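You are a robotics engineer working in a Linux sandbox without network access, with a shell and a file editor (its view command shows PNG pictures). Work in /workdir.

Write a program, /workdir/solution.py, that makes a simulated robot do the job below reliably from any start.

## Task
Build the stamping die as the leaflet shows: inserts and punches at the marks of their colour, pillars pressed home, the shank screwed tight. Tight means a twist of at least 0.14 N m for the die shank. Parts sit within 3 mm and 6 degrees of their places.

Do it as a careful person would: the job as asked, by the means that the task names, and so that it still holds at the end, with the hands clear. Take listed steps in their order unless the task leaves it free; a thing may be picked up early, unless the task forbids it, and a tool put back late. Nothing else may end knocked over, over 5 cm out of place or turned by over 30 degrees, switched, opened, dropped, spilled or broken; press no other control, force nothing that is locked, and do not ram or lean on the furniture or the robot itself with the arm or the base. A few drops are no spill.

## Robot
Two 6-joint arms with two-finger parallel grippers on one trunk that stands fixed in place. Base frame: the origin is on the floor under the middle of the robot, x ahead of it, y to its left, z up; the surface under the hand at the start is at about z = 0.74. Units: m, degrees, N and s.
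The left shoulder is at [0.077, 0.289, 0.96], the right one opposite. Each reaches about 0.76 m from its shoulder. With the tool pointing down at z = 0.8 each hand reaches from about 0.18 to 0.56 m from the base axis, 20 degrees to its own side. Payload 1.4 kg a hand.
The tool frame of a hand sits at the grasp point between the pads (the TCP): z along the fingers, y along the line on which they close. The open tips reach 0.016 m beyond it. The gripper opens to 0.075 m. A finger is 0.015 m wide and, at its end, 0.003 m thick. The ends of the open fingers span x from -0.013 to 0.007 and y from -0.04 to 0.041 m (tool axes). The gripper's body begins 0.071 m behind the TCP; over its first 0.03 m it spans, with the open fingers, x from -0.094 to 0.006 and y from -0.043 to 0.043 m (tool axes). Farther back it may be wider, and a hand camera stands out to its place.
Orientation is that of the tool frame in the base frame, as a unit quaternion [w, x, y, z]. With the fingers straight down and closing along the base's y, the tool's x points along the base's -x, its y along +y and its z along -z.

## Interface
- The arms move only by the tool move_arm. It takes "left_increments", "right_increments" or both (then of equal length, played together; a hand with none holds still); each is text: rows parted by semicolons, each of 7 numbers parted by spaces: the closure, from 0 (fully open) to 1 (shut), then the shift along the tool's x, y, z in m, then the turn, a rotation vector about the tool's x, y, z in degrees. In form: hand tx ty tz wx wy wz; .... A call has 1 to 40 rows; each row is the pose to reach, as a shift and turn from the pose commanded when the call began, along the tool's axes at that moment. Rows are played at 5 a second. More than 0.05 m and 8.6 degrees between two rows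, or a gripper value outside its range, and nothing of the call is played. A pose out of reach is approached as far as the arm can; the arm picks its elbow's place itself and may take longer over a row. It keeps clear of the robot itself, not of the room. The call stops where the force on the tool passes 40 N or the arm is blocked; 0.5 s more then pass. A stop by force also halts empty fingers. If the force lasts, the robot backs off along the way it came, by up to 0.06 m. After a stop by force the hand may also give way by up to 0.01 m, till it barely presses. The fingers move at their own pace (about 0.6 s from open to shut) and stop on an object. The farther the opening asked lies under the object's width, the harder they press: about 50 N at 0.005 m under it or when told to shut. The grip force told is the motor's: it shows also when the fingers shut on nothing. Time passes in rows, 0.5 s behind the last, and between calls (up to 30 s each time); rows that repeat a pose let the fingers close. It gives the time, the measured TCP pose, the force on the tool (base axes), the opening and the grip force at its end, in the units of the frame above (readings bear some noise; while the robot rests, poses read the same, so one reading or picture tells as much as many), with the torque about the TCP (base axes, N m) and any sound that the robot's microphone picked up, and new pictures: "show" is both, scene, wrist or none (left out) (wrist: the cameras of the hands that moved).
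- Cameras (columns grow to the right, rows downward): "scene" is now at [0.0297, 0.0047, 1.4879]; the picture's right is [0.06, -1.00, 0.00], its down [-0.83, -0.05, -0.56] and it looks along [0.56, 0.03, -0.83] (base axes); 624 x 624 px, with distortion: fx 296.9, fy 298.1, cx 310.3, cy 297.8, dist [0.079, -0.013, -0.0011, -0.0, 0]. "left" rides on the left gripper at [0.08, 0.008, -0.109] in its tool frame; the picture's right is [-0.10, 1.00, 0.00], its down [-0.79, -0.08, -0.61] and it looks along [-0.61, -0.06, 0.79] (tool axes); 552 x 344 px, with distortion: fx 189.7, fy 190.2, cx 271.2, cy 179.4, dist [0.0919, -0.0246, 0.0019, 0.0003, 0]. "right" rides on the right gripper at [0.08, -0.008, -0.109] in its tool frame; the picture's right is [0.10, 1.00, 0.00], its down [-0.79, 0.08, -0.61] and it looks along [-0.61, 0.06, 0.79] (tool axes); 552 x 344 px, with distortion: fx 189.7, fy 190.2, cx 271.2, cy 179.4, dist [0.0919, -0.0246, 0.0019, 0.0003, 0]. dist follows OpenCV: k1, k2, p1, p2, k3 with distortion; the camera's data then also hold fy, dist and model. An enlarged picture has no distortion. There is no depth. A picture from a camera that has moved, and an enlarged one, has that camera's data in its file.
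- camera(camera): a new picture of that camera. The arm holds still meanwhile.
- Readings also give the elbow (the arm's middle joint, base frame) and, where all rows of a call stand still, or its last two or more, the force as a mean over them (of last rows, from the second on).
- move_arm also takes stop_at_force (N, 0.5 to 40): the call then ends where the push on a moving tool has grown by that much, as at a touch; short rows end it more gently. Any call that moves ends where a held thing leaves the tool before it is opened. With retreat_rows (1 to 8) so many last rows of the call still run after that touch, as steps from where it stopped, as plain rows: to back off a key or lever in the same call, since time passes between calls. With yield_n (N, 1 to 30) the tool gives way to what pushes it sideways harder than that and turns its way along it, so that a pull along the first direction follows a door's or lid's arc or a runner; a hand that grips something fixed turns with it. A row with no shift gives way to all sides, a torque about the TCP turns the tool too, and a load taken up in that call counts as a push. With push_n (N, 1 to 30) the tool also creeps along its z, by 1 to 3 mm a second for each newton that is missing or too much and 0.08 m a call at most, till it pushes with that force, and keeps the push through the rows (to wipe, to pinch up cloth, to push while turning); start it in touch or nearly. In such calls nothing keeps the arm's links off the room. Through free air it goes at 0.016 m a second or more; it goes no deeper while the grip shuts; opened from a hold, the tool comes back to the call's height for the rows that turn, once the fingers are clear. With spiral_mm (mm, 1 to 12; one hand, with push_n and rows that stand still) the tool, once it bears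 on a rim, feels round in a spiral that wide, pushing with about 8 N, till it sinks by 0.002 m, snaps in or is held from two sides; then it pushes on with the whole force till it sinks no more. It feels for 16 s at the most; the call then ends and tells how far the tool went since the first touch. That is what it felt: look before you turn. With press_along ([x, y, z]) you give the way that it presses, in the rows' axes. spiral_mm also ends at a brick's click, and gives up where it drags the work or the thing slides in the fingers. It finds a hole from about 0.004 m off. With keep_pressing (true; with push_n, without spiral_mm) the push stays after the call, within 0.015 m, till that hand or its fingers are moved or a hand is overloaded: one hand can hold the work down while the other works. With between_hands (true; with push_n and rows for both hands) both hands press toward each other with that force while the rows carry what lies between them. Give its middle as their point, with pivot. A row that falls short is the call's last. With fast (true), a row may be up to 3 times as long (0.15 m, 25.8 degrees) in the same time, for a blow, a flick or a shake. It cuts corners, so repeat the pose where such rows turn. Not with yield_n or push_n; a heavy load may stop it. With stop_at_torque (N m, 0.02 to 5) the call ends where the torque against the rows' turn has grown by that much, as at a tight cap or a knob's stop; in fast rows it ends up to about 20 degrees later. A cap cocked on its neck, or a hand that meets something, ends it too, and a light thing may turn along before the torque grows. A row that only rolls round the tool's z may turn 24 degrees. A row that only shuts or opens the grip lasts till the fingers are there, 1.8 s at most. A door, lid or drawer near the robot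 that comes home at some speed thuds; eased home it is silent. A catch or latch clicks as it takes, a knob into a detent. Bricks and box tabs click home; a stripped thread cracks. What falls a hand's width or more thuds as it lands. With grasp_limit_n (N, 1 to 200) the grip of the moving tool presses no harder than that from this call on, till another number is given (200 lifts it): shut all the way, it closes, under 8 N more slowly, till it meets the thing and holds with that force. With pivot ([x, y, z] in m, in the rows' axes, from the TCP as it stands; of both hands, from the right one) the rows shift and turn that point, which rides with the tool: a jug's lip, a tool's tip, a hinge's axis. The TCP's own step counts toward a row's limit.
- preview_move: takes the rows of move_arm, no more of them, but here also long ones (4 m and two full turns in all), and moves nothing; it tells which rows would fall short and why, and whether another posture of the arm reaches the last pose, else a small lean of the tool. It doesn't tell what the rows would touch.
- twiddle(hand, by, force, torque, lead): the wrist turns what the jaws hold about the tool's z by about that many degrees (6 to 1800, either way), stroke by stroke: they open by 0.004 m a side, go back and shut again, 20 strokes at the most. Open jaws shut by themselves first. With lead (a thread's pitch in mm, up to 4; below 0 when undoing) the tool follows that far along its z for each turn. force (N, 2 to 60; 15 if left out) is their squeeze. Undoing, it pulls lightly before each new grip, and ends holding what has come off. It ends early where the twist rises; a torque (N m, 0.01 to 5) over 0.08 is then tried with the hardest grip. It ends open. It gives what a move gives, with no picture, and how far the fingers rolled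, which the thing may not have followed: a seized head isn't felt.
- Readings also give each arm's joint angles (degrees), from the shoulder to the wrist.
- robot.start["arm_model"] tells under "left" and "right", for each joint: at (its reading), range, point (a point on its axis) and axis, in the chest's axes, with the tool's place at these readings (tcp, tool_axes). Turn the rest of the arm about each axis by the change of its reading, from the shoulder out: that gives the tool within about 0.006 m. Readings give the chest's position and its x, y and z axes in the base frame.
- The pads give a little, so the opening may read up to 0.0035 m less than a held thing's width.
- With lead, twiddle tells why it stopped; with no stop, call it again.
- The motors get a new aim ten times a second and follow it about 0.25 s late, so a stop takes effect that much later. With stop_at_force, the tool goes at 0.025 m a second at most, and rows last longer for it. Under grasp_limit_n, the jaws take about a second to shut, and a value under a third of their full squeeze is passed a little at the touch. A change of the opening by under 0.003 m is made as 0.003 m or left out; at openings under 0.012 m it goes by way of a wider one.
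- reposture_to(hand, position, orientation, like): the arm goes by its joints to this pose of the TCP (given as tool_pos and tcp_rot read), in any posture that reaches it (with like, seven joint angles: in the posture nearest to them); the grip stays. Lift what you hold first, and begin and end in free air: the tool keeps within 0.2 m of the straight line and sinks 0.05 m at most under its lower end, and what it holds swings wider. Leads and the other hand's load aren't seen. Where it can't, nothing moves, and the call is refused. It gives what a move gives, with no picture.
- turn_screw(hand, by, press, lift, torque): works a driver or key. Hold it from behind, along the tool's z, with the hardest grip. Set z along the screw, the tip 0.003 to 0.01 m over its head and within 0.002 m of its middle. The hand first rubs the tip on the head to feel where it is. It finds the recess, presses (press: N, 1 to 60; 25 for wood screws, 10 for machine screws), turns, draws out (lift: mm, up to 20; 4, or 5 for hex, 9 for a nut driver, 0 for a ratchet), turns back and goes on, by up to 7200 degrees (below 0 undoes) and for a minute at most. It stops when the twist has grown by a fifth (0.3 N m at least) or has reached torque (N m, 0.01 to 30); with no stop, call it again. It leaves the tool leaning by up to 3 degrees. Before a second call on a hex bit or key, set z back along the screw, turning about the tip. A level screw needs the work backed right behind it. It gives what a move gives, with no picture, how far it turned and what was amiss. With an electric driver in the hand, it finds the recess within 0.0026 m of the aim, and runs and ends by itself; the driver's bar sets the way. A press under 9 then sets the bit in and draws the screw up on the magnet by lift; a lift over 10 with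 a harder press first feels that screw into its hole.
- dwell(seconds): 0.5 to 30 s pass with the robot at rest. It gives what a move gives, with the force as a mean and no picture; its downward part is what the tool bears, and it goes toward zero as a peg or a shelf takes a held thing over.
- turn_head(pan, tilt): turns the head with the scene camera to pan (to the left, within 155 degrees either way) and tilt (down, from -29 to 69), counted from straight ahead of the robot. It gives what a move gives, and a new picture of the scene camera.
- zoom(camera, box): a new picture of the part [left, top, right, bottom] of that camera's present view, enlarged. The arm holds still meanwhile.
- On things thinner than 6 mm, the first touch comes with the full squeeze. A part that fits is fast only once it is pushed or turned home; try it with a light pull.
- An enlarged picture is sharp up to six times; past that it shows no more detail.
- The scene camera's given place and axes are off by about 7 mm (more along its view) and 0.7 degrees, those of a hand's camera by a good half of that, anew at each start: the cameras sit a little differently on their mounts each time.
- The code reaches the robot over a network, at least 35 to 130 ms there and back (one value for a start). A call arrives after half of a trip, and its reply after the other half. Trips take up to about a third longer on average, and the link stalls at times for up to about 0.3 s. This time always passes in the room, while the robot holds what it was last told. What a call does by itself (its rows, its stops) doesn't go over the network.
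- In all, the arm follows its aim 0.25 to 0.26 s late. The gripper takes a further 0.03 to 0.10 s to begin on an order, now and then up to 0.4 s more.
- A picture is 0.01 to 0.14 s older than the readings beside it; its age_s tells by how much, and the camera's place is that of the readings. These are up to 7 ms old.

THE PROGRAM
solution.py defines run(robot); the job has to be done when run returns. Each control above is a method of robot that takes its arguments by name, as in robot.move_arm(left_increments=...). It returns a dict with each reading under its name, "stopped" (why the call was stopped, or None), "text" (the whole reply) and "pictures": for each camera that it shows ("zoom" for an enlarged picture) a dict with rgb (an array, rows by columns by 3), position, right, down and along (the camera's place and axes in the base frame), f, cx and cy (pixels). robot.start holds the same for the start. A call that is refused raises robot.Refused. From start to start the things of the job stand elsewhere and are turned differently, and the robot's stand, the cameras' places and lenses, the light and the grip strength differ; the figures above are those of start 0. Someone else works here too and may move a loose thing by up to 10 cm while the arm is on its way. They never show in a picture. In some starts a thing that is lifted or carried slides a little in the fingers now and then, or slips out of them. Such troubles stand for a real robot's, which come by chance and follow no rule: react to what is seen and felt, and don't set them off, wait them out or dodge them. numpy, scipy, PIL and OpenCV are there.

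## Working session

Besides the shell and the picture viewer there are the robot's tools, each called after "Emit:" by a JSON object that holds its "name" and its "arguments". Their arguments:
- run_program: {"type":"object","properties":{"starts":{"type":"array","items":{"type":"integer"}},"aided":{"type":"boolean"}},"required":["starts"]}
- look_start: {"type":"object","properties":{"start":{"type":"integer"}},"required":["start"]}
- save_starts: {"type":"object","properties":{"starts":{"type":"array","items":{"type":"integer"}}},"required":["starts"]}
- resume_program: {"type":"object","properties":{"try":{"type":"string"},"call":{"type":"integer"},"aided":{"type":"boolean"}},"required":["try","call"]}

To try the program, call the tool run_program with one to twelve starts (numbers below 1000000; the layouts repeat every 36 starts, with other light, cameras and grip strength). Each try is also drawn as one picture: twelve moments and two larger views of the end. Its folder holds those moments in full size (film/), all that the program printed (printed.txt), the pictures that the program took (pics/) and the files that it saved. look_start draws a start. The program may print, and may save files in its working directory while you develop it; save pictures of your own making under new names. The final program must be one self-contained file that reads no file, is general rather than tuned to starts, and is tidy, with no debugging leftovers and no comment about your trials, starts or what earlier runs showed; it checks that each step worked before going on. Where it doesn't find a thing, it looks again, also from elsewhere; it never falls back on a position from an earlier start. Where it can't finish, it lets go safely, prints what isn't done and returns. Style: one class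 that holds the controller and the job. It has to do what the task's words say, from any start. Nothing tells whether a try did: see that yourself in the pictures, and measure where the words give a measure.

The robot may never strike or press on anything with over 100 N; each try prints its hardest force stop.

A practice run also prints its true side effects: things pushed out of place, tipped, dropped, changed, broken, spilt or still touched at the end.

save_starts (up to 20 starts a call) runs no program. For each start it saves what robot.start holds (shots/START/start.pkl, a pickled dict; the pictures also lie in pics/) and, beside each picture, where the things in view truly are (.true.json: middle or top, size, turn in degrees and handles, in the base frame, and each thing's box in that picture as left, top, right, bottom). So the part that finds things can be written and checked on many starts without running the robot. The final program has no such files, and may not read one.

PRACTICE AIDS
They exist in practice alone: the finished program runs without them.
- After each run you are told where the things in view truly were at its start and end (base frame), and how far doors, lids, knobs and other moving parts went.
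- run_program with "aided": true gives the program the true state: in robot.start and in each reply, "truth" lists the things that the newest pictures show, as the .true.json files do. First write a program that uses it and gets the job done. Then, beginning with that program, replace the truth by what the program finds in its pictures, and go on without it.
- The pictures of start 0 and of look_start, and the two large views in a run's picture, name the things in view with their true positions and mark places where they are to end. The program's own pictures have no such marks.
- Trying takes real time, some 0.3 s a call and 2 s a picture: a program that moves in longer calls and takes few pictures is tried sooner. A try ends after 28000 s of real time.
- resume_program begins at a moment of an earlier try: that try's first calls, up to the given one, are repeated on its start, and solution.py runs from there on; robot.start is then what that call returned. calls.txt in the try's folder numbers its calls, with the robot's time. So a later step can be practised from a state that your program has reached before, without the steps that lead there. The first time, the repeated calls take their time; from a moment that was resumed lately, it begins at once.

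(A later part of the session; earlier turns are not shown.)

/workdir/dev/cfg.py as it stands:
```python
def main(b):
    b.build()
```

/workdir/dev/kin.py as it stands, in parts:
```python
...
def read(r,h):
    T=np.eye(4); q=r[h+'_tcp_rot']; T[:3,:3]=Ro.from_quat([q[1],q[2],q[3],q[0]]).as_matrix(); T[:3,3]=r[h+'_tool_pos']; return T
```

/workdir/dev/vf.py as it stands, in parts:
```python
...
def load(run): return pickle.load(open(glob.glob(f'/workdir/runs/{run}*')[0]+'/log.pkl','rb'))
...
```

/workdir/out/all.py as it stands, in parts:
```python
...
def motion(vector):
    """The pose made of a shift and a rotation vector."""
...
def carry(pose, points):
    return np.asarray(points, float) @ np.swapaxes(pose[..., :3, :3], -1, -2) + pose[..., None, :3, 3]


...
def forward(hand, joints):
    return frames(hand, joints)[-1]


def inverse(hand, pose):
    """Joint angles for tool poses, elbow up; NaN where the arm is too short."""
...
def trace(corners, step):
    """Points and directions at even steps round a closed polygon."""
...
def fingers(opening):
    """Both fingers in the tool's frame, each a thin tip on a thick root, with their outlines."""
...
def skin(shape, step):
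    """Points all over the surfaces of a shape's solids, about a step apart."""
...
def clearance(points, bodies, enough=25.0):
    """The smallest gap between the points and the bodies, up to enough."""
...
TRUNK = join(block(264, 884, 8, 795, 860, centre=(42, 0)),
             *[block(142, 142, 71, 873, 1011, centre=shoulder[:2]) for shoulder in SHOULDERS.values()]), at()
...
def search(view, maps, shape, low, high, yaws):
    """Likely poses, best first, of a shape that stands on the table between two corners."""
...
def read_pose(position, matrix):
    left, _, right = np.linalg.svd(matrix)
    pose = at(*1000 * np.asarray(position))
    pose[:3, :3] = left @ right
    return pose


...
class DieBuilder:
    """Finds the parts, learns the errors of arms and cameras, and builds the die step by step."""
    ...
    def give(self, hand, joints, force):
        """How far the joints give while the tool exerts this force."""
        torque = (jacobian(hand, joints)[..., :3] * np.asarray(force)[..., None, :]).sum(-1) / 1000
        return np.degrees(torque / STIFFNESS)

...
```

```bash
cd /workdir; cat src/c_vision.py; cat dev/vf.py
```

```text
# ---------------------------------------------------------------- vision
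# A view has a picture, the camera's pose and its pinhole figures. A body is (shape, pose).

def project(view, points):
    local = (points - view.pose[:3, 3]) @ view.pose[:3, :3]
    return view.centre + view.focal * local[..., :2] / np.maximum(local[..., 2:], 1.0)


def inside(view, pixels, border=0):
    return ((pixels >= border) & (pixels <= np.array(view.rgb.shape[1::-1]) - 1 - border)).all(-1)


def read_maps(maps, layers, pixels):
    columns, rows = np.moveaxis((pixels + 0.5).astype(np.int32), -1, 0)
    return maps[layers, rows.clip(0, maps.shape[1] - 1), columns.clip(0, maps.shape[2] - 1)]


def colour_maps(image):
    """How much each pixel looks like each of COLOURS, from 0 to 1."""
    hue, saturation, value = cv2.split(cv2.cvtColor(image, cv2.COLOR_RGB2HSV))

    def above(values, low, high):
        return np.clip((values - low) / (high - low), 0, 1)

    def tint(middle, width):
        return above(np.abs((hue - middle + 180) % 360 - 180), width + 8, width) * above(saturation, 0.28, 0.42)

    green = image[..., 1][(tint(160, 22) > 0.5) & (value > 50)]
    level = np.median(green) if green.size > 0.05 * hue.size else 110.0
    lit = above(value / level, 0.42, 0.58)
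    return np.stack([tint(160, 24) * above(value / level, 0.3, 0.45), tint(357, 14) * above(value, 25, 45),
                     tint(50, 8) * above(value / level, 0.7, 1.0), tint(214, 16) * lit,
                     above(saturation, 0.36, 0.22) * lit, 1 - lit, tint(45, 25) * above(value, 15, 30)])


def edge_maps(image):
    """Edge strength for eight directions of the edge's normal."""
    dx, dy = (cv2.Sobel(image, cv2.CV_32F, *order, scale=1 / 8) for order in ((1, 0), (0, 1)))
    xx, xy, yy = (np.einsum("ijk,ijk->ij", a, b) for a, b in ((dx, dx), (dx, dy), (dy, dy)))
    turns = [(float(np.cos(angle)), float(np.sin(angle))) for angle in np.arange(8) * np.pi / 8]
    maps = [np.tanh(np.sqrt(np.abs(c * c * xx + 2 * c * s * xy + s * s * yy)) / 11) for c, s in turns]
    return [np.maximum(maps[k] - 0.7 * maps[k - 4], 0) for k in range(8)]


def hidden(points, eye, bodies, margin):
    """Which points lie behind one of the bodies, grown by the margin."""
    blocked = np.zeros(len(points), bool)
    for shape, pose in bodies:
        local = carry(inv(pose), np.vstack([points, eye]))
        for piece in shape.solids:
            heights = local @ piece.planes[:, :3].T + piece.planes[:, 3] - margin
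            start, rise = heights[:-1], heights[-1] - heights[:-1]
            crossing = -start / np.where(np.abs(rise) < 1e-9, 1e-9, rise)
            entry = np.where(rise <= -1e-9, crossing, 0).max(1, initial=0)
            blocked |= entry < np.where(rise > -1e-9, crossing, 1).min(1, initial=1)
    return blocked


def cover(view, bodies, grow=2):
    """The pixels that the bodies take up."""
    mask = np.zeros(view.rgb.shape[:2], np.uint8)
    for shape, pose in bodies:
        for piece in shape.solids:
            corners = carry(pose, piece.corners)
            depths = (corners - view.pose[:3, 3]) @ view.pose[:3, 2] - 20
            ahead, behind = corners[depths > 0], corners[depths <= 0]
            shares = depths[depths > 0][:, None] / (depths[depths > 0][:, None] - depths[depths <= 0])
            cuts = ahead[:, None] + shares[..., None] * (behind - ahead[:, None])
            if len(ahead):
                pixels = project(view, np.vstack([ahead, cuts.reshape(-1, 3)]))
                cv2.fillConvexPoly(mask, cv2.convexHull(pixels.round().astype(np.int32)), 1)
    return cv2.dilate(mask, np.ones((2 * grow + 1,) * 2, np.uint8)) > 0


def visible_edges(view, bodies, others):
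    """Points and directions of the bodies' rims and silhouettes that the view shows."""
    found = []
    for shape, pose in bodies:
        edges = list(shape.edges)
        for piece in shape.solids:
            if piece.crisp:
                pixels = project(view, carry(pose, piece.corners)).astype(np.float32)
                hull = piece.corners[cv2.convexHull(pixels, returnPoints=False)[:, 0]]
                edges.append(trace(hull, 1.0 + np.ptp(hull, axis=0).max() / 60))
        found += [np.c_[carry(pose, edge[:, :3]), edge[:, 3:] @ pose[:3, :3].T] for edge in edges]
    edges = np.vstack(found)
    edges = edges[inside(view, project(view, edges[:, :3]), 4)]
    eye = view.pose[:3, 3]
    return edges[~hidden(edges[:, :3], eye, bodies, -0.45) & ~hidden(edges[:, :3], eye, others, 0.8)]


def linearise(view, edges, pivot):
    """The edges' pixels and normals, and how the pixels follow a small motion about the pivot."""
    pixels = project(view, edges[:, :3])
    normals = unit(project(view, edges[:, :3] + 0.1 * edges[:, 3:]) - pixels)[:, ::-1] * [-1, 1]
    moved = project(view, carry(pivot @ motion(0.01 * np.eye(6)) @ inv(pivot), edges[:, :3]))
    return pixels, normals, (moved - pixels) / 0.01


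def nearest_edges(image, pixels, normals, width):
    """The offset along each normal to the most likely edge, and that edge's strength."""
    offsets = np.linspace(-2.5, 2.5, 41) * width
    along = normals[:, None, ::-1] * [-1, 1]

    def profile(shift):
        grid = pixels[:, None] + (offsets + shift)[:, None] * normals[:, None]
        return sum(cv2.remap(image, (grid + k * along).astype(np.float32), None, cv2.INTER_LINEAR,
                             borderMode=cv2.BORDER_REPLICATE) for k in (-1, 0, 1)) / 3

    slope = norm(profile(1) - profile(-1), axis=2) / 2
    before, middle, after = slope[:, :-2], slope[:, 1:-1], slope[:, 2:]
    peaks = np.tanh(middle / 10) * ((middle >= before) & (middle > after))
    best = np.arange(len(pixels)), (peaks * np.exp(-0.5 * (offsets[1:-1] / width) ** 2)).argmax(1)
    bend = np.maximum(2 * middle - before - after, 1e-6)[best]
    between = np.clip(0.5 * (after - before)[best] / bend, -0.5, 0.5)
    return offsets[1:-1][best[1]] + between * (offsets[1] - offsets[0]), peaks[best]


def align(view, bodies, others, pivot, spread):
    """Moves the bodies as one, about the pivot and within the spread, onto the picture's edges.

    Gives that move, the share of their edges that the picture bears out, and the information gained.
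    """
    spread = np.asarray(spread, float)
    best = Record(move=np.eye(4), support=0.0, merit=-np.inf, information=np.zeros((6, 6)))
    edges = visible_edges(view, bodies, others)
    if len(edges) < 12:
        return best
    scale = view.focal / np.median(norm(edges[:, :3] - view.pose[:3, 3], axis=1))
    pixels, normals, slopes = linearise(view, edges[::len(edges) // 250 + 1], pivot)
    layers = np.round(np.arctan2(normals[:, 1], normals[:, 0]) * 8 / np.pi).astype(int) % 8
    random = np.random.default_rng(0)
    stray = np.sqrt(np.mean(np.sum((spread[:, None] * (slopes * normals).sum(2)) ** 2, 0)))
    guesses = random.normal(size=(3000, 6))
    corner = np.maximum(pixels.min(0) - 5 * stray - 8, 0).astype(int)
    end = (pixels.max(0) + 5 * stray + 8).astype(int)
    for step in (0.4, 0.25, 0.15, 0.08):
        blur = max(0.4 * step * stray, 0.3 * scale, 1.0)
        maps = np.stack([cv2.GaussianBlur(layer[corner[1]:end[1], corner[0]:end[0]], (0, 0), blur) for layer in view.edges])
        scores = read_maps(maps, layers, pixels - corner + np.tensordot(guesses * spread, slopes, 1)).mean(1)
        leaders = guesses[np.argsort(-scores * np.exp(-0.006 * (guesses**2).sum(1)))[:30]]
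        guesses = np.vstack([leaders, np.repeat(leaders, 40, 0) + step * random.normal(size=(1200, 6))])
    noise = np.hypot(0.4, 0.15 * scale)
    for state in (guesses[0] * spread, np.zeros(6)):
        for count, width in enumerate(np.array([4, 3, 2.2, 1.6, 1.6, 1.6]) * noise):
            move = pivot @ motion(state) @ inv(pivot)
            if count in (0, 3):
                edges = visible_edges(view, [(shape, move @ pose) for shape, pose in bodies], others)
                rest = np.c_[carry(inv(move), edges[:, :3]), edges[:, 3:] @ move[:3, :3]]
            if len(rest) < 12:
                break
            edges = np.c_[carry(move, rest[:, :3]), rest[:, 3:] @ move[:3, :3].T]
            pixels, normals, slopes = linearise(view, edges, move @ pivot)
            slopes = (slopes * normals).sum(2).T
            offsets, strength = nearest_edges(view.smooth, pixels, normals, width)
            change = np.zeros(6)
            for _ in range(3):
                weights = strength / (1 + ((offsets - slopes @ change) / (0.6 * width)) ** 2) ** 2
                weights *= min(1.0, 8 / np.sqrt(len(edges)) / 2.5) / noise**2
                information = slopes.T * weights @ slopes
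                change = np.linalg.solve(information + np.diag(spread**-2),
                                         slopes.T @ (weights * offsets) - state / spread**2)
            state = vector_of(motion(state) @ motion(change))
        else:
            support = np.mean(strength * np.exp(-0.5 * ((offsets - slopes @ change) / (1.5 * noise)) ** 2))
            merit = support - 0.004 * np.sum((state / spread) ** 2)
            if merit > best.merit:
                best = Record(move=pivot @ motion(state) @ inv(pivot), support=support, merit=merit,
                              information=information)
    return best


def likeness(view, maps, shape, poses):
    """How well the colours in the picture suit the shape at each pose, from 0 to 1."""
    marks = np.vstack(shape.spots)
    points = carry(poses, marks[:, :3])
    normals = marks[:, 3:6] @ np.swapaxes(poses[..., :3, :3], -1, -2)
    facing = (normals * (view.pose[:3, 3] - points)).sum(-1) > 0
    pixels, colours = project(view, points), marks[:, 6].astype(int)
    values = np.where(inside(view, pixels), read_maps(maps, colours, pixels), 0.4)
    groups = (colours[:, None] == np.unique(colours)).astype(float)
    shares = ((values * facing) @ groups + 0.25) / (facing @ groups + 0.5)
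    return np.exp(np.log(shares).mean(-1))


def masked_maps(view, others):
    """Colour maps that say nothing either way where other things are."""
    maps = view.colours.copy()
    maps[:, cover(view, others)] = 0.4
    return maps


def search(view, maps, shape, low, high, yaws):
    """Likely poses, best first, of a shape that stands on the table between two corners."""
    marks = np.vstack(shape.spots)
    own = marks[marks[:, 6] > 0]
    length, width = np.ptp(own[:, :2], axis=0)
    step = np.clip(min(length, width) / 4, 4.0, 14.0)
    places = np.stack(np.meshgrid(*[np.arange(a, b, step) for a, b in zip(low, high)]), -1).reshape(-1, 2)
    middle = project(view, np.c_[places, np.full(len(places), TABLE + own[:, 2].mean())])
    scale = view.focal / norm(view.pose[:3, 3] - [*places.mean(0), TABLE])
    window = int(np.clip(width, 16, 90) * scale) + 1
    near = cv2.blur(np.float32(maps[np.bincount(own[:, 6].astype(int)).argmax()] > 0.5), (window, window))
    places = places[inside(view, middle) & (read_maps(near[None], 0, middle) > 0.12)]
    if not len(places):
        return []

    def rate(poses, layers=maps):
        return np.concatenate([likeness(view, layers, shape, poses[k:k + 500]) for k in range(0, len(poses), 500)])

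    states = np.vstack([np.c_[places, np.full(len(places), yaw)] for yaw in yaws])
    poses = at(states[:, 0], states[:, 1], TABLE, yaw=states[:, 2])
    brush = np.ones((int((step + length / 16) * scale) | 1,) * 2, np.uint8)
    scores, seeds = rate(poses, np.stack([0.7 * cv2.dilate(layer, brush) + 0.3 * layer for layer in maps])), []
    while len(seeds) < 12 and scores.max() > 0:
        seeds.append(poses[scores.argmax()])
        scores[(np.abs(states - states[scores.argmax()]) < [2.5 * step, 2.5 * step, 38]).all(1)] = 0
    seeds, random = np.array(seeds), np.random.default_rng(0)
    spread = np.array([max(step, length / 6), max(step, width / 6), 0, 0, 0, 15])
    for share in (0.8, 0.6, 0.8, 0.4, 0.6, 0.3, 0.15, 0.06):
        steps = share * spread * random.normal(size=(60, 6)) * (random.random((60, 6)) < 0.6)
        trials = seeds[:, None] @ motion(np.vstack([np.zeros(6), steps]))
        scores = rate(trials.reshape(-1, 4, 4)).reshape(len(seeds), -1)
        seeds = trials[np.arange(len(seeds)), scores.argmax(1)]
    order = np.argsort(-scores.max(1))
    return list(zip(scores.max(1)[order], seeds[order]))


"""vf.py RUN [fit numbers]: list or draw logged fits"""
from harness import *
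def load(run): return pickle.load(open(glob.glob(f'/workdir/runs/{run}*')[0]+'/log.pkl','rb'))
def getview(L,f):
    d=L['views'][f['view']]; return make_view(cv2.imdecode(d['jpg'],1)[:,:,::-1].copy(),f['pose'],d['focal'],d['centre'],camera=d['camera'],own=[],no=0)
def name(sh):
    for k,s in SHAPES.items():
        if len(s.solids)==len(sh.solids) and len(s.edges)==len(sh.edges) and all(a.corners.shape==b.corners.shape and np.allclose(a.corners,b.corners) for a,b in zip(s.solids,sh.solids)) and len(s.spots)==len(sh.spots) and all(np.array_equal(a,b) for a,b in zip(s.spots,sh.spots)): return k
    return '?'
if __name__=='__main__':
    L=load(sys.argv[1]); a=sys.argv[2:]
    if a and a[0]=='l':
        for i,f in list(enumerate(L['fits']))[int(a[1]):int(a[2])]:
            v=L['views'][f['view']]; print(i,'call',v['call'],v['camera'],f['by'],name(f['bodies'][0][0]),len(f['bodies']),round(f['support'],2),vector_of(inv(f['pivot'])@f['move']@f['pivot']))
    else:
        ims=[]; k=2 if len(a)<=4 else 1
        for t in a:
            f=L['fits'][int(t.rstrip('r'))]; v=getview(L,f); B=[(s,f['move']@p) for s,p in f['bodies']]
            im=cv2.resize(v.rgb,None,fx=k,fy=k,interpolation=cv2.INTER_CUBIC) if t.endswith('r') else draw(v,B,f['others'],k=k)
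            if v.camera=='scene': im=crop(im,v,B,k,60)
            ims.append(label(im,f"{t} {f['support']:.2f}"))
        sheet(ims,2 if k==2 else 3,scale=.75 if k==2 else 1)
```

```bash
cd /workdir; for r in 028_start1 032_start3 032_start4 032_start5 032_start17 032_start2; do echo $r; sed 's/np.float64//g; s/  */ /g' runs/$r/trace.txt | grep -A2 -E "grasp (top plate|stripper|holder|guide)" | cut -c1-120 | head -24; done; ls runs | tail -20
```

```text
028_start1
[356 t729 f445] grasp guide w 9.6
[357 t730 f445] glide [ 0.5 -0.9 -0.1] 48.2
[358 t735 f445] travel [-1.5 -1.8 -0.9] 
--
[386 t783 f457] grasp guide w 9.1
[387 t784 f457] glide [-1.1 -0.1 -4.6] 45.5
[389 t794 f457] travel [ 1.1 -0.1 0.3] 
--
[403 t816 f463] grasp guide w 9.6
[404 t818 f463] glide [ 1.2 0.8 -0.4] 48.8
[406 t825 f463] travel [ 0.1 -2.8 0.5] 
--
[478 t962 f485] grasp stripper w 55.9
[479 t963 f485] glide [0.1 1.6 2.2] 30.9
[482 t979 f485] travel [-0.2 -2.7 -0.1] 
--
[595 t1193 f529] grasp holder w 55.9
[596 t1195 f529] glide [2.8 1.3 2.3] 31.0
[599 t1209 f529] travel [-1.5 -1.7 0.8] 
--
[711 t1397 f561] grasp top plate w 55.9
[712 t1399 f561] glide [10.4 -1.2 21.8] 51.6
[715 t1412 f561] travel [ 5.3 -2.6 6.4] 
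032_start3
[48 t147 f173] grasp stripper w 56.0
[49 t148 f173] glide [ 0.2 -0.2 1.2] 28.4
[50 t153 f173] travel [-0. 1.9 1.9] 
--
[178 t372 f267] grasp guide w 9.6
[179 t373 f267] glide [ 0.4 -0.1 -1.1] 44.5
[180 t378 f267] travel [0.7 0.1 0. ] 
--
[203 t407 f276] grasp guide w 9.6
[204 t409 f276] glide [-0.9 -0.3 -3.1] 43.7
[206 t417 f276] travel [-2.2 0.4 1.3] 
--
[280 t540 f295] grasp stripper w 55.6
[281 t542 f295] glide [-0.9 -0.9 1.8] 31.6
[283 t548 f295] travel [-1.5 0.3 0.5] 
--
[396 t733 f338] grasp holder w 55.6
[397 t734 f338] glide [0.3 0.6 1.9] 30.7
[400 t748 f338] travel [-1.1 0.8 0.3] 
--
[524 t960 f370] grasp top plate w 55.6
[525 t962 f370] glide [10.1 2. 18.3] 48.1
[528 t974 f370] travel [ 1.1 -1.2 15.8] 
--
032_start4
[248 t486 f369] grasp guide w 9.5
[249 t488 f369] glide [ 0.4 0.2 -0.5] 48.3
[250 t493 f369] travel [-0.9 -0. 0.3] 
--
[270 t518 f378] grasp guide w 9.5
[271 t519 f378] glide [-0.8 0. -0.3] 46.3
[273 t526 f378] travel [ 0.7 -1.1 0.8] 
--
[341 t645 f398] grasp stripper w 55.9
[342 t646 f398] glide [-0.3 -1.1 1.2] 31.6
[344 t654 f398] travel [-0.8 -0.5 2.2] 
--
[354 t668 f403] grasp stripper w 55.9
[355 t669 f403] glide [ 0.1 0.2 -0.4] 29.7
[356 t669 f403] TEXT move_arm stopped in row 6 (left hand): the held thing left the tool; the commanded pose is now the 
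--
[371 t702 f434] grasp stripper w 55.9
[372 t704 f434] glide [ 1. -1.5 1.3] 31.5
[373 t707 f434] travel [ 0.1 -1.6 0.8] 
--
[506 t950 f477] grasp holder w 55.9
[507 t951 f477] glide [0.6 2.5 1.3] 30.0
[508 t951 f477] TEXT move_arm heard: thud | stopped in row 11 (left hand): the held thing left the tool; the commanded p
--
032_start5
[170 t366 f311] grasp guide w 9.6
[171 t367 f311] glide [-0.9 0.3 -1.5] 46.3
[173 t375 f311] travel [-0.4 -1.7 -0.5] 
--
[191 t398 f320] grasp guide w 9.6
[192 t399 f320] glide [-0.7 -2.2 -2.2] 45.2
[194 t407 f320] travel [ 0.1 -0.5 0.4] 
--
[264 t526 f340] grasp stripper w 56.0
[265 t527 f340] glide [1.6 0.4 0.3] 28.7
[267 t535 f340] travel [ 0. -1.9 -0.5] 
--
[384 t732 f385] grasp holder w 55.7
[385 t733 f385] glide [ 1. -0.7 1.6] 30.6
[387 t741 f385] travel [-0.8 -2.9 -0.8] 
--
[519 t972 f416] grasp top plate w 55.7
[520 t974 f416] glide [ 9.3 -6. 20.4] 49.9
[522 t980 f416] travel [ 2.4 -4.6 12.1] 
--
[722 t1287 f433] grasp top plate w 55.7
[723 t1288 f433] glide [ 3.5 -3.4 19.2] 51.2
[725 t1295 f433] travel [ 1.1 -0.3 10.5] 
--
032_start17
[46 t127 f182] grasp guide w 9.5
[47 t128 f182] glide [-0.1 -0.2 -0.5] 47.5
[49 t134 f182] travel [-0.3 0.5 -1.2] 
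--
[207 t421 f291] grasp guide w 9.5
[208 t422 f291] glide [ 0.1 -0.2 -1.2] 45.9
[209 t425 f291] travel [-0.1 0.1 -0.4] 
--
[231 t450 f300] grasp guide w 9.5
[232 t451 f300] glide [ 1.8 -3. 0.2] 44.0
[233 t455 f300] travel [-0.4 0.4 0.5] 
--
[301 t569 f318] grasp stripper w 56.0
[302 t571 f318] glide [2.2 0.2 2.6] 30.5
[303 t576 f318] travel [ 1.3 -2.6 -0.3] 
032_start2
020_start0
021_start0
022_start0
023_start0
024_start0
025_start0
026_start0
027_start2
028_start1
028_start2
028_start3
029_start1
030_start1
031_start11
032_start11
032_start17
032_start2
032_start3
032_start4
032_start5
```

```bash
cd /workdir; cat > dev/wt.py <<'E'
from harness import *
import re
for run in sys.argv[1:]:
    d=glob.glob(f'/workdir/runs/{run}')[0]; L=pickle.load(open(d+'/log.pkl','rb'))['log']; byn={r['n']:r for r in L}
    lines=open(d+'/trace.txt').read().split('\n'); out={}
    for i,l in enumerate(lines):
        m=re.match(r'\[(\d+).*\] grasp (.*) w ',l)
        if not m: continue
        n0=int(m[1]); 
        for l2 in lines[i+1:i+4]:
            m2=re.match(r'\[(\d+).*\] travel',l2)
            if m2:
                n=int(m2[1]); r=byn[n]; h='left' if 'left_increments' in r['args'] else 'right'
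                def J(r): return inverse(h,read_pose(r[h+'_tool_pos'],Rotation.from_quat(np.roll(r[h+'_tcp_rot'],-1)).as_matrix()))
                q=J(r); aim=byn[n+1]['aims'][h]
                g=DieBuilder.give(None,h,q,UP)
                dz=(forward(h,aim)-forward(h,q))[2,3]; gz=(forward(h,q+g)-forward(h,q))[2,3]
                out.setdefault(m[2].split()[-1] if m[2]!='top plate' else 'top',[]).append(round(dz/gz,1)); break
    print(run,{k:np.round(np.median(v),1) for k,v in out.items()})
E
cd dev; python wt.py 028_start1 032_start3 032_start4 032_start5 032_start17 2>&1 | sed 's/np.float64//g'; cd ..; dev/sm 032_start2 420 | head -12;  dev/sm 032_start11 420 | head -24; dev/sm 032_start17 300
```

```text
028_start1 {'insert': (-0.3), 'guide': (1.7), 'pillar': (1.0), 'stripper': (4.8), 'spring': (0.4), 'bush': (1.2), 'holder': (6.3), 'punch': (0.3), 'top': (3.3), 'shank': (2.2)}
032_start3 {'stripper': (5.1), 'insert': (-0.0), 'guide': (1.0), 'pillar': (2.8), 'spring': (1.2), 'bush': (0.4), 'holder': (5.1), 'punch': (0.8), 'top': (2.2)}
032_start4 {'insert': (-0.2), 'guide': (1.8), 'pillar': (0.8), 'stripper': (6.4), 'spring': (1.0), 'bush': (0.2), 'holder': (7.7), 'punch': (2.8), 'top': (4.2)}
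032_start5 {'insert': (-0.6), 'guide': (1.8), 'pillar': (1.6), 'stripper': (4.9), 'spring': (0.6), 'bush': (0.3), 'holder': (4.9), 'punch': (-0.2), 'top': (0.7)}
032_start17 {'guide': (1.2), 'insert': (-0.1), 'pillar': (1.8), 'stripper': (8.2), 'spring': (0.2), 'bush': (0.2)}
== 032_start2
[8 t20 f69] overlook ['spring', 'yellow insert'] ['pillar', 'pillar', 'red punch', 'yellow punch', 'blue punch', 'grey punch', 'shank']
[43 t127 f186] overlook ['spring', 'yellow insert'] ['pillar', 'pillar', 'red punch', 'yellow punch', 'blue punch', 'grey punch', 'shank']
[70 t207 f198] seek ['yellow insert'] 12
[87 t235 f244] review ['yellow insert'] [-0.7 1. -1. -0.2 -0.4 0. ] s0.93
[116 t292 f261] TEXT move_arm right hand out of reach, approached as far as the arm can: row 6 (row 6: the arm would meet the robot's body; short by 0.013 m and 5.0 degrees)
[116 t296 f261] !! play a move fell short
[126 t323 f296] TEXT move_arm right hand out of reach, approached as far as the arm can: row 16 (row 16: the arm would meet the robot's body; short by 0.007 m and 1.0 degrees)
[126 t327 f296] !! play a move fell short
[135 t352 f331] TEXT move_arm right hand out of reach, approached as far as the arm can: row 16 (row 16: the arm would meet the robot's body; short by 0.003 m and 1.0 degrees)
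[135 t356 f331] !! play a move fell short
[144 t381 f366] TEXT move_arm right hand out of reach, approached as far as the arm can: row 15 (row 15: the arm would meet the robot's body; short by 0.003 m and 1.0 degrees)
== 032_start11
[108 t258 f247] TEXT move_arm right hand out of reach, approached as far as the arm can: row 3 (row 3: the arm would meet the robot's body; short by 0.005 m and 0.0 degrees)
[108 t260 f247] !! play a move fell short
[119 t285 f298] TEXT move_arm right hand out of reach, approached as far as the arm can: row 3 (row 3: the arm would meet the robot's body; short by 0.008 m and 0.0 degrees)
[119 t287 f298] !! play a move fell short
[130 t313 f349] TEXT move_arm right hand out of reach, approached as far as the arm can: row 3 (row 3: the arm would meet the robot's body; short by 0.004 m and 0.0 degrees)
[130 t314 f349] !! play a move fell short
[178 t392 f413] enter yellow insert right [ 1.7 0. -0.3]
[209 t431 f422] enter blue insert right [ 0. -1.3 -0. ]
[247 t485 f431] enter grey insert right [0. 1.3 0. ]
[339 t610 f449] enter guide left None
[392 t669 f452] enter guide left None
[438 t724 f455] enter guide left None
[439 t726 f455] !! mount the guide does not go in
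[440 t727 f455] !! travel a pose is out of reach
[441 t728 f455] !! travel a pose is out of reach
[442 t730 f455] !! travel a pose is out of reach
[443 t731 f455] !! travel a pose is out of reach
[444 t732 f455] !! travel a pose is out of reach
[444 t732 f455] !! travel a pose is out of reach
[444 t732 f455] !! travel a pose is out of reach
[444 t732 f455] !! travel a pose is out of reach
[444 t732 f455] !! travel a pose is out of reach
== 032_start17
[448 t819 f370] !! set_aside the holder cannot be reached
[454 t831 f379] !! set_aside the holder cannot be reached
[457 t831 f388] !! set_aside the holder cannot be reached
[460 t831 f397] !! set_aside the holder cannot be reached
[463 t831 f406] !! set_aside the holder cannot be reached
```

```bash
cd /workdir; cat > dev/sc.py <<'E'
from harness import *
import re
for run in sys.argv[1:]:
    d=glob.glob(f'/workdir/runs/{run}')[0]; L=pickle.load(open(d+'/log.pkl','rb'))['log']
    for r in L:
        if 'out of reach' in r['text']:
            h='left' if 'left_increments' in r['args'] else 'right'
            rows=np.array([[float(x) for x in t.split()] for t in r['args'][h+'_increments'].split(';')])
            P=forward(h,r['aims'][h])@motion(rows[:,1:]*[1e3,1e3,1e3,1,1,1])
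            q=inverse(h,P)
            print(run,r['n'],re.search(r'row \d+ \(.*?\)',r['text'])[0],len(rows),'grip',rows[-1,0])
            print('   clr',[round(clearance(carry(p,HULL),[TRUNK])) for p in P])
            k=int(re.search(r'can: rows? (\d+)',r['text'])[1])-1
            pts=carry(P[k],HULL); sh=TRUNK[0]
            g=np.array([(pts@s.planes[:,:3].T+s.planes[:,3]).max(1) for s in sh.solids]); i,j=np.unravel_index(g.argmin(),g.shape)
            print('   tcp',P[k,:3,3].round(),'q',q[k].round(),'tilt',round(np.degrees(np.arccos(-P[k,2,2]))),'solid',i,'hull',HULL[j].round(),'at',pts[j].round())
E
cd dev; python sc.py 032_start2 032_start11 032_start4 2>&1 | sed 's/np.float64//g'; cat s10.py | head -60
```

```text
032_start2 116 row 6 (row 6: the arm would meet the robot's body; short by 0.013 m and 5.0 degrees) 18 grip 0.0
   clr [25, 25, 25, 25, 25, 25, 25, 25, 25, 25, 25, 25, 25, 25, 17, 11, 10, 10]
   tcp [ 185. -128.  871.] q [ 48.  13. 119.  59.  -6.   9.] tilt 13 solid 0 hull [-69.  52. -38.] at [213. -42. 897.]
032_start2 126 row 16 (row 16: the arm would meet the robot's body; short by 0.007 m and 1.0 degrees) 17 grip 0.0
   clr [25, 25, 25, 25, 25, 25, 25, 25, 25, 25, 25, 25, 25, 25, 22, 17, 12]
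   tcp [ 179. -188.  820.] q [ 30.  31. 121.  60. -10.  14.] tilt 34 solid 0 hull [ -2.  52. -38.] at [ 191. -132.  851.]
032_start2 135 row 16 (row 16: the arm would meet the robot's body; short by 0.003 m and 1.0 degrees) 18 grip 0.0
   clr [25, 25, 25, 25, 25, 25, 25, 25, 25, 25, 25, 25, 25, 25, 20, 15, 10, 6]
   tcp [ 182. -189.  822.] q [ 30.  21. 129.  53.  -8.  16.] tilt 24 solid 0 hull [ -2.  52. -38.] at [ 189. -135.  857.]
032_start2 144 row 15 (row 15: the arm would meet the robot's body; short by 0.003 m and 1.0 degrees) 17 grip 0.0
   clr [25, 25, 25, 25, 25, 25, 25, 25, 25, 25, 25, 25, 25, 25, 21, 16, 12]
   tcp [ 183. -189.  821.] q [ 29.  31. 121.  60. -10.  14.] tilt 34 solid 0 hull [ -2.  52. -38.] at [ 195. -134.  851.]
032_start2 153 row 16 (row 16: the arm would meet the robot's body; short by 0.003 m and 1.0 degrees) 18 grip 0.0
   clr [25, 25, 25, 25, 25, 25, 25, 25, 25, 25, 25, 25, 25, 24, 19, 14, 9, 5]
   tcp [ 181. -189.  822.] q [ 30.  21. 129.  53.  -8.  16.] tilt 24 solid 0 hull [ -2.  52. -38.] at [ 188. -136.  856.]
032_start11 108 row 3 (row 3: the arm would meet the robot's body; short by 0.005 m and 0.0 degrees) 5 grip 0.426667
   clr [2, 2, 1, 2, 2]
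   tcp [ 216. -151.  801.] q [ 27.   5. 147.  28.  -7.  85.] tilt 7 solid 0 hull [ -1. -51. -38.] at [ 175. -183.  839.]
032_start11 119 row 3 (row 3: the arm would meet the robot's body; short by 0.008 m and 0.0 degrees) 5 grip 0.426667
   clr [2, 1, 1, 0, 0]
   tcp [ 215. -150.  801.] q [ 27.   5. 147.  28.  -7.  85.] tilt 7 solid 0 hull [ -1. -51. -38.] at [ 175. -182.  838.]
032_start11 130 row 3 (row 3: the arm would meet the robot's body; short by 0.004 m and 0.0 degrees) 5 grip 0.426667
   clr [1, 2, 1, 1, 1]
   tcp [ 216. -152.  801.] q [ 27.   5. 147.  28.  -7.  85.] tilt 7 solid 0 hull [ -1. -51. -38.] at [ 175. -184.  838.]
032_start4 151 row 2 (row 2: the arm would meet the robot's body; short by 0.003 m and 0.0 degrees) 2 grip 1.0
   clr [1, -4]
   tcp [283.  37. 771.] q [57. 42. 96. 38. 15. 66.] tilt 15 solid 0 hull [  89.   -1. -111.] at [170.  59. 855.]
032_start4 178 row 2 (row 2: the arm would meet the robot's body; short by 0.009 m and 1.0 degrees) 2 grip 1.0
   clr [-2, -6]
   tcp [281.  38. 770.] q [57. 41. 97. 37. 15. 66.] tilt 16 solid 0 hull [  89.   -1. -111.] at [168.  58. 853.]
from lib import *
import re,collections
from scipy.optimize import minimize
R=pickle.load(open('/workdir/runs/030_start1/prev.pkl','rb'))
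print(collections.Counter(re.sub(r'[\d.,-]+','',r[3].split('(')[-1])[:60] for r in R).most_common(6))
keep=[r for r in R if 'every' in r[3] or ('body' in r[3] and '12' in r[3].split('(')[0])]
D=[(r[0],r[1],'every' not in r[3]) for r in keep]+[('left',j,'body' in t) for j,r,t in pickle.load(open('/workdir/runs/027_start2/prev.pkl','rb'))]
T=np.array([forward(h,j) for h,j,_ in D]); bad=np.array([d[2] for d in D]); sg=np.array([1 if d[0]=='left' else -1 for d in D])
print(len(D),bad.sum())
def edges(poly,hw,n=7):
    poly=np.array(poly,float); ring=np.vstack([np.linspace(a,b,n,endpoint=False) for a,b in zip(poly,np.roll(poly,-1,0))])
    return np.vstack([np.c_[ring[:,0],np.full(len(ring),y),ring[:,1]] for y in(-hw,0,hw)])
names='xf zl zh ye r czl czh pxa pxb phw pz0 pz1 wr wz0 wz1 cx cz chw cx2 cz2 cx3 cz3'.split()
p0=np.array([160,845,897,440,70,880,1000,-94,6,44,-70,-110,38,-110,-205,98,-109,22,72,-90,80,-140.])
def parts(p):
    d=dict(zip(names,p)); a=np.arange(12)*np.pi/6
    return [edges([(d['pxa'],d['pz0']),(d['pxb'],d['pz0']),(d['pxb'],d['pz1']),(d['pxa'],d['pz1'])],d['phw'],6),
      np.vstack([np.c_[-44+d['wr']*np.cos(a),d['wr']*np.sin(a),0*a+z] for z in np.linspace(d['wz0'],d['wz1'],4)]),
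      edges([(d['cx3'],d['cz3']),(d['cx'],d['cz']),(d['cx2'],d['cz2']),(20,-115)],d['chw'],4)]
def sd(p,each=False):
    d=dict(zip(names,p)); out=[]
    for P in parts(p):
        C=carry(T,P).astype(np.float32); y=np.abs(C[...,1])
        e=np.stack([C[...,0]-d['xf'],np.maximum(d['zl']-C[...,2],C[...,2]-d['zh']),y-d['ye']]); b=(np.sqrt((np.maximum(e,0)**2).sum(0))+np.minimum(e.max(0),0)).min(1)
        e=np.stack([np.hypot(C[...,0]-60,y-300)-d['r'],np.maximum(d['czl']-C[...,2],C[...,2]-d['czh'])]); c=(np.sqrt((np.maximum(e,0)**2).sum(0))+np.minimum(e.max(0),0)).min(1)
        out+=[b,c]
    return np.array(out) if each else np.min(out,0)
def loss(p):
    v=(sd(p)-10)*np.where(bad,1,-1); return np.log1p(np.log1p(np.exp(np.clip(v/2,-30,30)))).sum()+(((p-p0)/12)**2).sum()*.5
if __name__=='__main__':
    r=minimize(loss,p0,method='L-BFGS-B',options=dict(eps=.3,maxiter=45)); p=r.x
    print(r.fun,dict(zip(names,p.round()))); v=sd(p)-10; e=sd(p,1)
    print('missed',(bad&(v>0)).sum(),np.sort(v[bad&(v>0)]).round(),'false',(~bad&(v<0)).sum(),np.sort(v[~bad&(v<0)]).round())
    print('who',np.bincount(e.argmin(0)[bad&(v<0)],minlength=6))
    for i in np.flatnonzero(bad&(v>4))[:25]: print(D[i][0],D[i][1].round(),T[i][:3,3].round(),round(v[i]),e[:,i].argmin())
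    np.save('/workdir/out/p10.npy',p)
```

```bash
cd /workdir; cat dev/fe.py
```

```text
"""offline: is there a take pose for each loose part (truth poses)?"""
from lib import *
import lib
NM={'die spring':'spring','bronze bush':'bush','slot insert':'yellow insert','pilot insert':'red insert','form insert':'blue insert','parting insert':'grey insert','strip guide':'guide','stripper plate':'stripper','die shoe':'shoe'}
class Fake:
    def __init__(s,n): s.start=pickle.load(open(f'/workdir/shots/{n}/start.pkl','rb'))
def world(n):
    b=DieBuilder(Fake(n)); T=json.load(open(f'/workdir/shots/{n}/pics/000_scene.true.json')); T=T['things'] if isinstance(T,dict) else T
    for h,a in b.arms.items(): a.base=at(*SHOULDERS[h])@motion(np.array(BASE_LEAN,float))@at(*-SHOULDERS[h])
    for t in T:
        if t['name'] in NM:
            p=next(p for p in b.parts if p.kind==NM[t['name']] and p.pose is None); p.pose=at(t['centre'][0]*1000,t['centre'][1]*1000,TABLE,yaw=t['yaw'])
        if t['name']=='slot punch': b.rack.pose=at(t['centre'][0]*1000,t['centre'][1]*1000-42,TABLE,yaw=-90)
    return b
if __name__=='__main__':
  for n in map(int,sys.argv[1:]):
    b=world(n); out=[]
    for p in b.parts:
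        if p.kind in LOOSE and p.pose is not None and (p.pose[0,3]<260 or min(norm(p.pose[:2,3]-s[:2]) for s in SHOULDERS.values())>560):
            how=HANDLING[p.kind]; best=(np.inf,)
            for hand,tilt,skew in itertools.product(b.arms,range(-35,56,5),how.skews):
                takes=p.pose@grips(p.kind,tilt,skew); takes=at(z=np.linspace(0,50,4))@takes[:,None]
                c,i=b.handiest(hand,takes,min(how.width+10,OPEN),b.obstacles(p),2.5)
                best=min(best,(round(c+(tilt/35)**2,1),hand[0],tilt),key=lambda o:o[0])
            out.append(f"{p.kind}{p.pose[:2,3].round().astype(int)}:{','.join(map(str,best))}")
    print(n,*out,flush=True)
```

```bash
cd /workdir; cat >> dev/sc.py <<'E'
            F=skin(fingers(75*(1-rows[-1,0])),4)
            print('   fing',[round(clearance(carry(p,F),[TRUNK])) for p in P])
            pts=carry(P[k],F); g=np.array([(pts@s.planes[:,:3].T+s.planes[:,3]).max(1) for s in sh.solids]); i,j=np.unravel_index(g.argmin(),g.shape); print('   ',F[j].round(),pts[j].round())
E
cd dev; python sc.py 032_start2 032_start11 2>&1 | sed 's/np.float64//g' | grep -v "clr\|tcp"; cat ../runs/030_start1/solution.py | head -5; grep -l prev.pkl *.py; python - <<'E'
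from lib import *
for n in range(18):
    T=json.load(open(f'/workdir/shots/{n}/pics/000_scene.true.json')); T=T['things'] if isinstance(T,dict) else T
    print(n,[(t['name'].split()[-1],round(t['centre'][0]*1000),round(t['centre'][1]*1000),round(t['yaw'])) for t in T if t['centre'][0]<.235])
E
```

```text
032_start2 116 row 6 (row 6: the arm would meet the robot's body; short by 0.013 m and 5.0 degrees) 18 grip 0.0
   fing [17, 14, 11, 7, 2, -2, -5, -7, -9, -9, -10, -11, -12, -13, -19, -19, -19, -18]
    [-7. 38. 15.] [164. -95. 858.]
032_start2 126 row 16 (row 16: the arm would meet the robot's body; short by 0.007 m and 1.0 degrees) 17 grip 0.0
   fing [25, 25, 25, 25, 25, 25, 25, 25, 25, 19, 11, 5, -1, -6, -11, -16, -18]
    [ 6. 40. 15.] [ 158. -151.  811.]
032_start2 135 row 16 (row 16: the arm would meet the robot's body; short by 0.003 m and 1.0 degrees) 18 grip 0.0
   fing [25, 25, 25, 25, 25, 25, 25, 25, 25, 25, 18, 11, 4, -1, -7, -11, -16, -18]
    [ 6. 40. 15.] [ 163. -152.  812.]
032_start2 144 row 15 (row 15: the arm would meet the robot's body; short by 0.003 m and 1.0 degrees) 17 grip 0.0
   fing [25, 25, 25, 25, 25, 25, 25, 25, 25, 18, 11, 4, -2, -7, -12, -16, -18]
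    [ 6. 40. 15.] [ 162. -152.  812.]
032_start2 153 row 16 (row 16: the arm would meet the robot's body; short by 0.003 m and 1.0 degrees) 18 grip 0.0
   fing [25, 25, 25, 25, 25, 25, 25, 25, 25, 25, 17, 10, 4, -2, -7, -12, -15, -18]
    [ 6. 40. 15.] [ 162. -152.  811.]
032_start11 108 row 3 (row 3: the arm would meet the robot's body; short by 0.005 m and 0.0 degrees) 5 grip 0.426667
   fing [7, 6, 4, 3, 3]
    [  6. -45. -61.] [ 178. -176.  862.]
032_start11 119 row 3 (row 3: the arm would meet the robot's body; short by 0.008 m and 0.0 degrees) 5 grip 0.426667
   fing [7, 5, 3, 2, 2]
    [  6. -45. -61.] [ 177. -176.  862.]
032_start11 130 row 3 (row 3: the arm would meet the robot's body; short by 0.004 m and 0.0 degrees) 5 grip 0.426667
   fing [6, 5, 4, 3, 2]
    [  6. -45. -61.] [ 178. -177.  862.]
import sys
sys.path.insert(0, '/workdir/dev')
import harness
def run(robot):
    harness.run(robot)
s10.py
s9.py
0 []
1 []
2 [('spring', 212, -97, 116), ('spring', 186, -377, 72), ('insert', 174, -193, -74), ('plate', 214, 161, 72)]
3 []
4 [('bush', 227, -113, 85), ('plate', 226, 285, -99)]
5 []
6 [('spring', 225, 73, 98)]
7 []
8 [('insert', 223, -21, 68)]
9 [('guide', 221, 194, 121), ('insert', 233, -151, -117)]
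10 []
11 [('insert', 218, -158, -56), ('plate', 217, 371, -95)]
12 [('plate', 234, 391, -104)]
13 []
14 [('bush', 231, 127, 178), ('spring', 229, -369, -14)]
15 []
16 []
17 []
```

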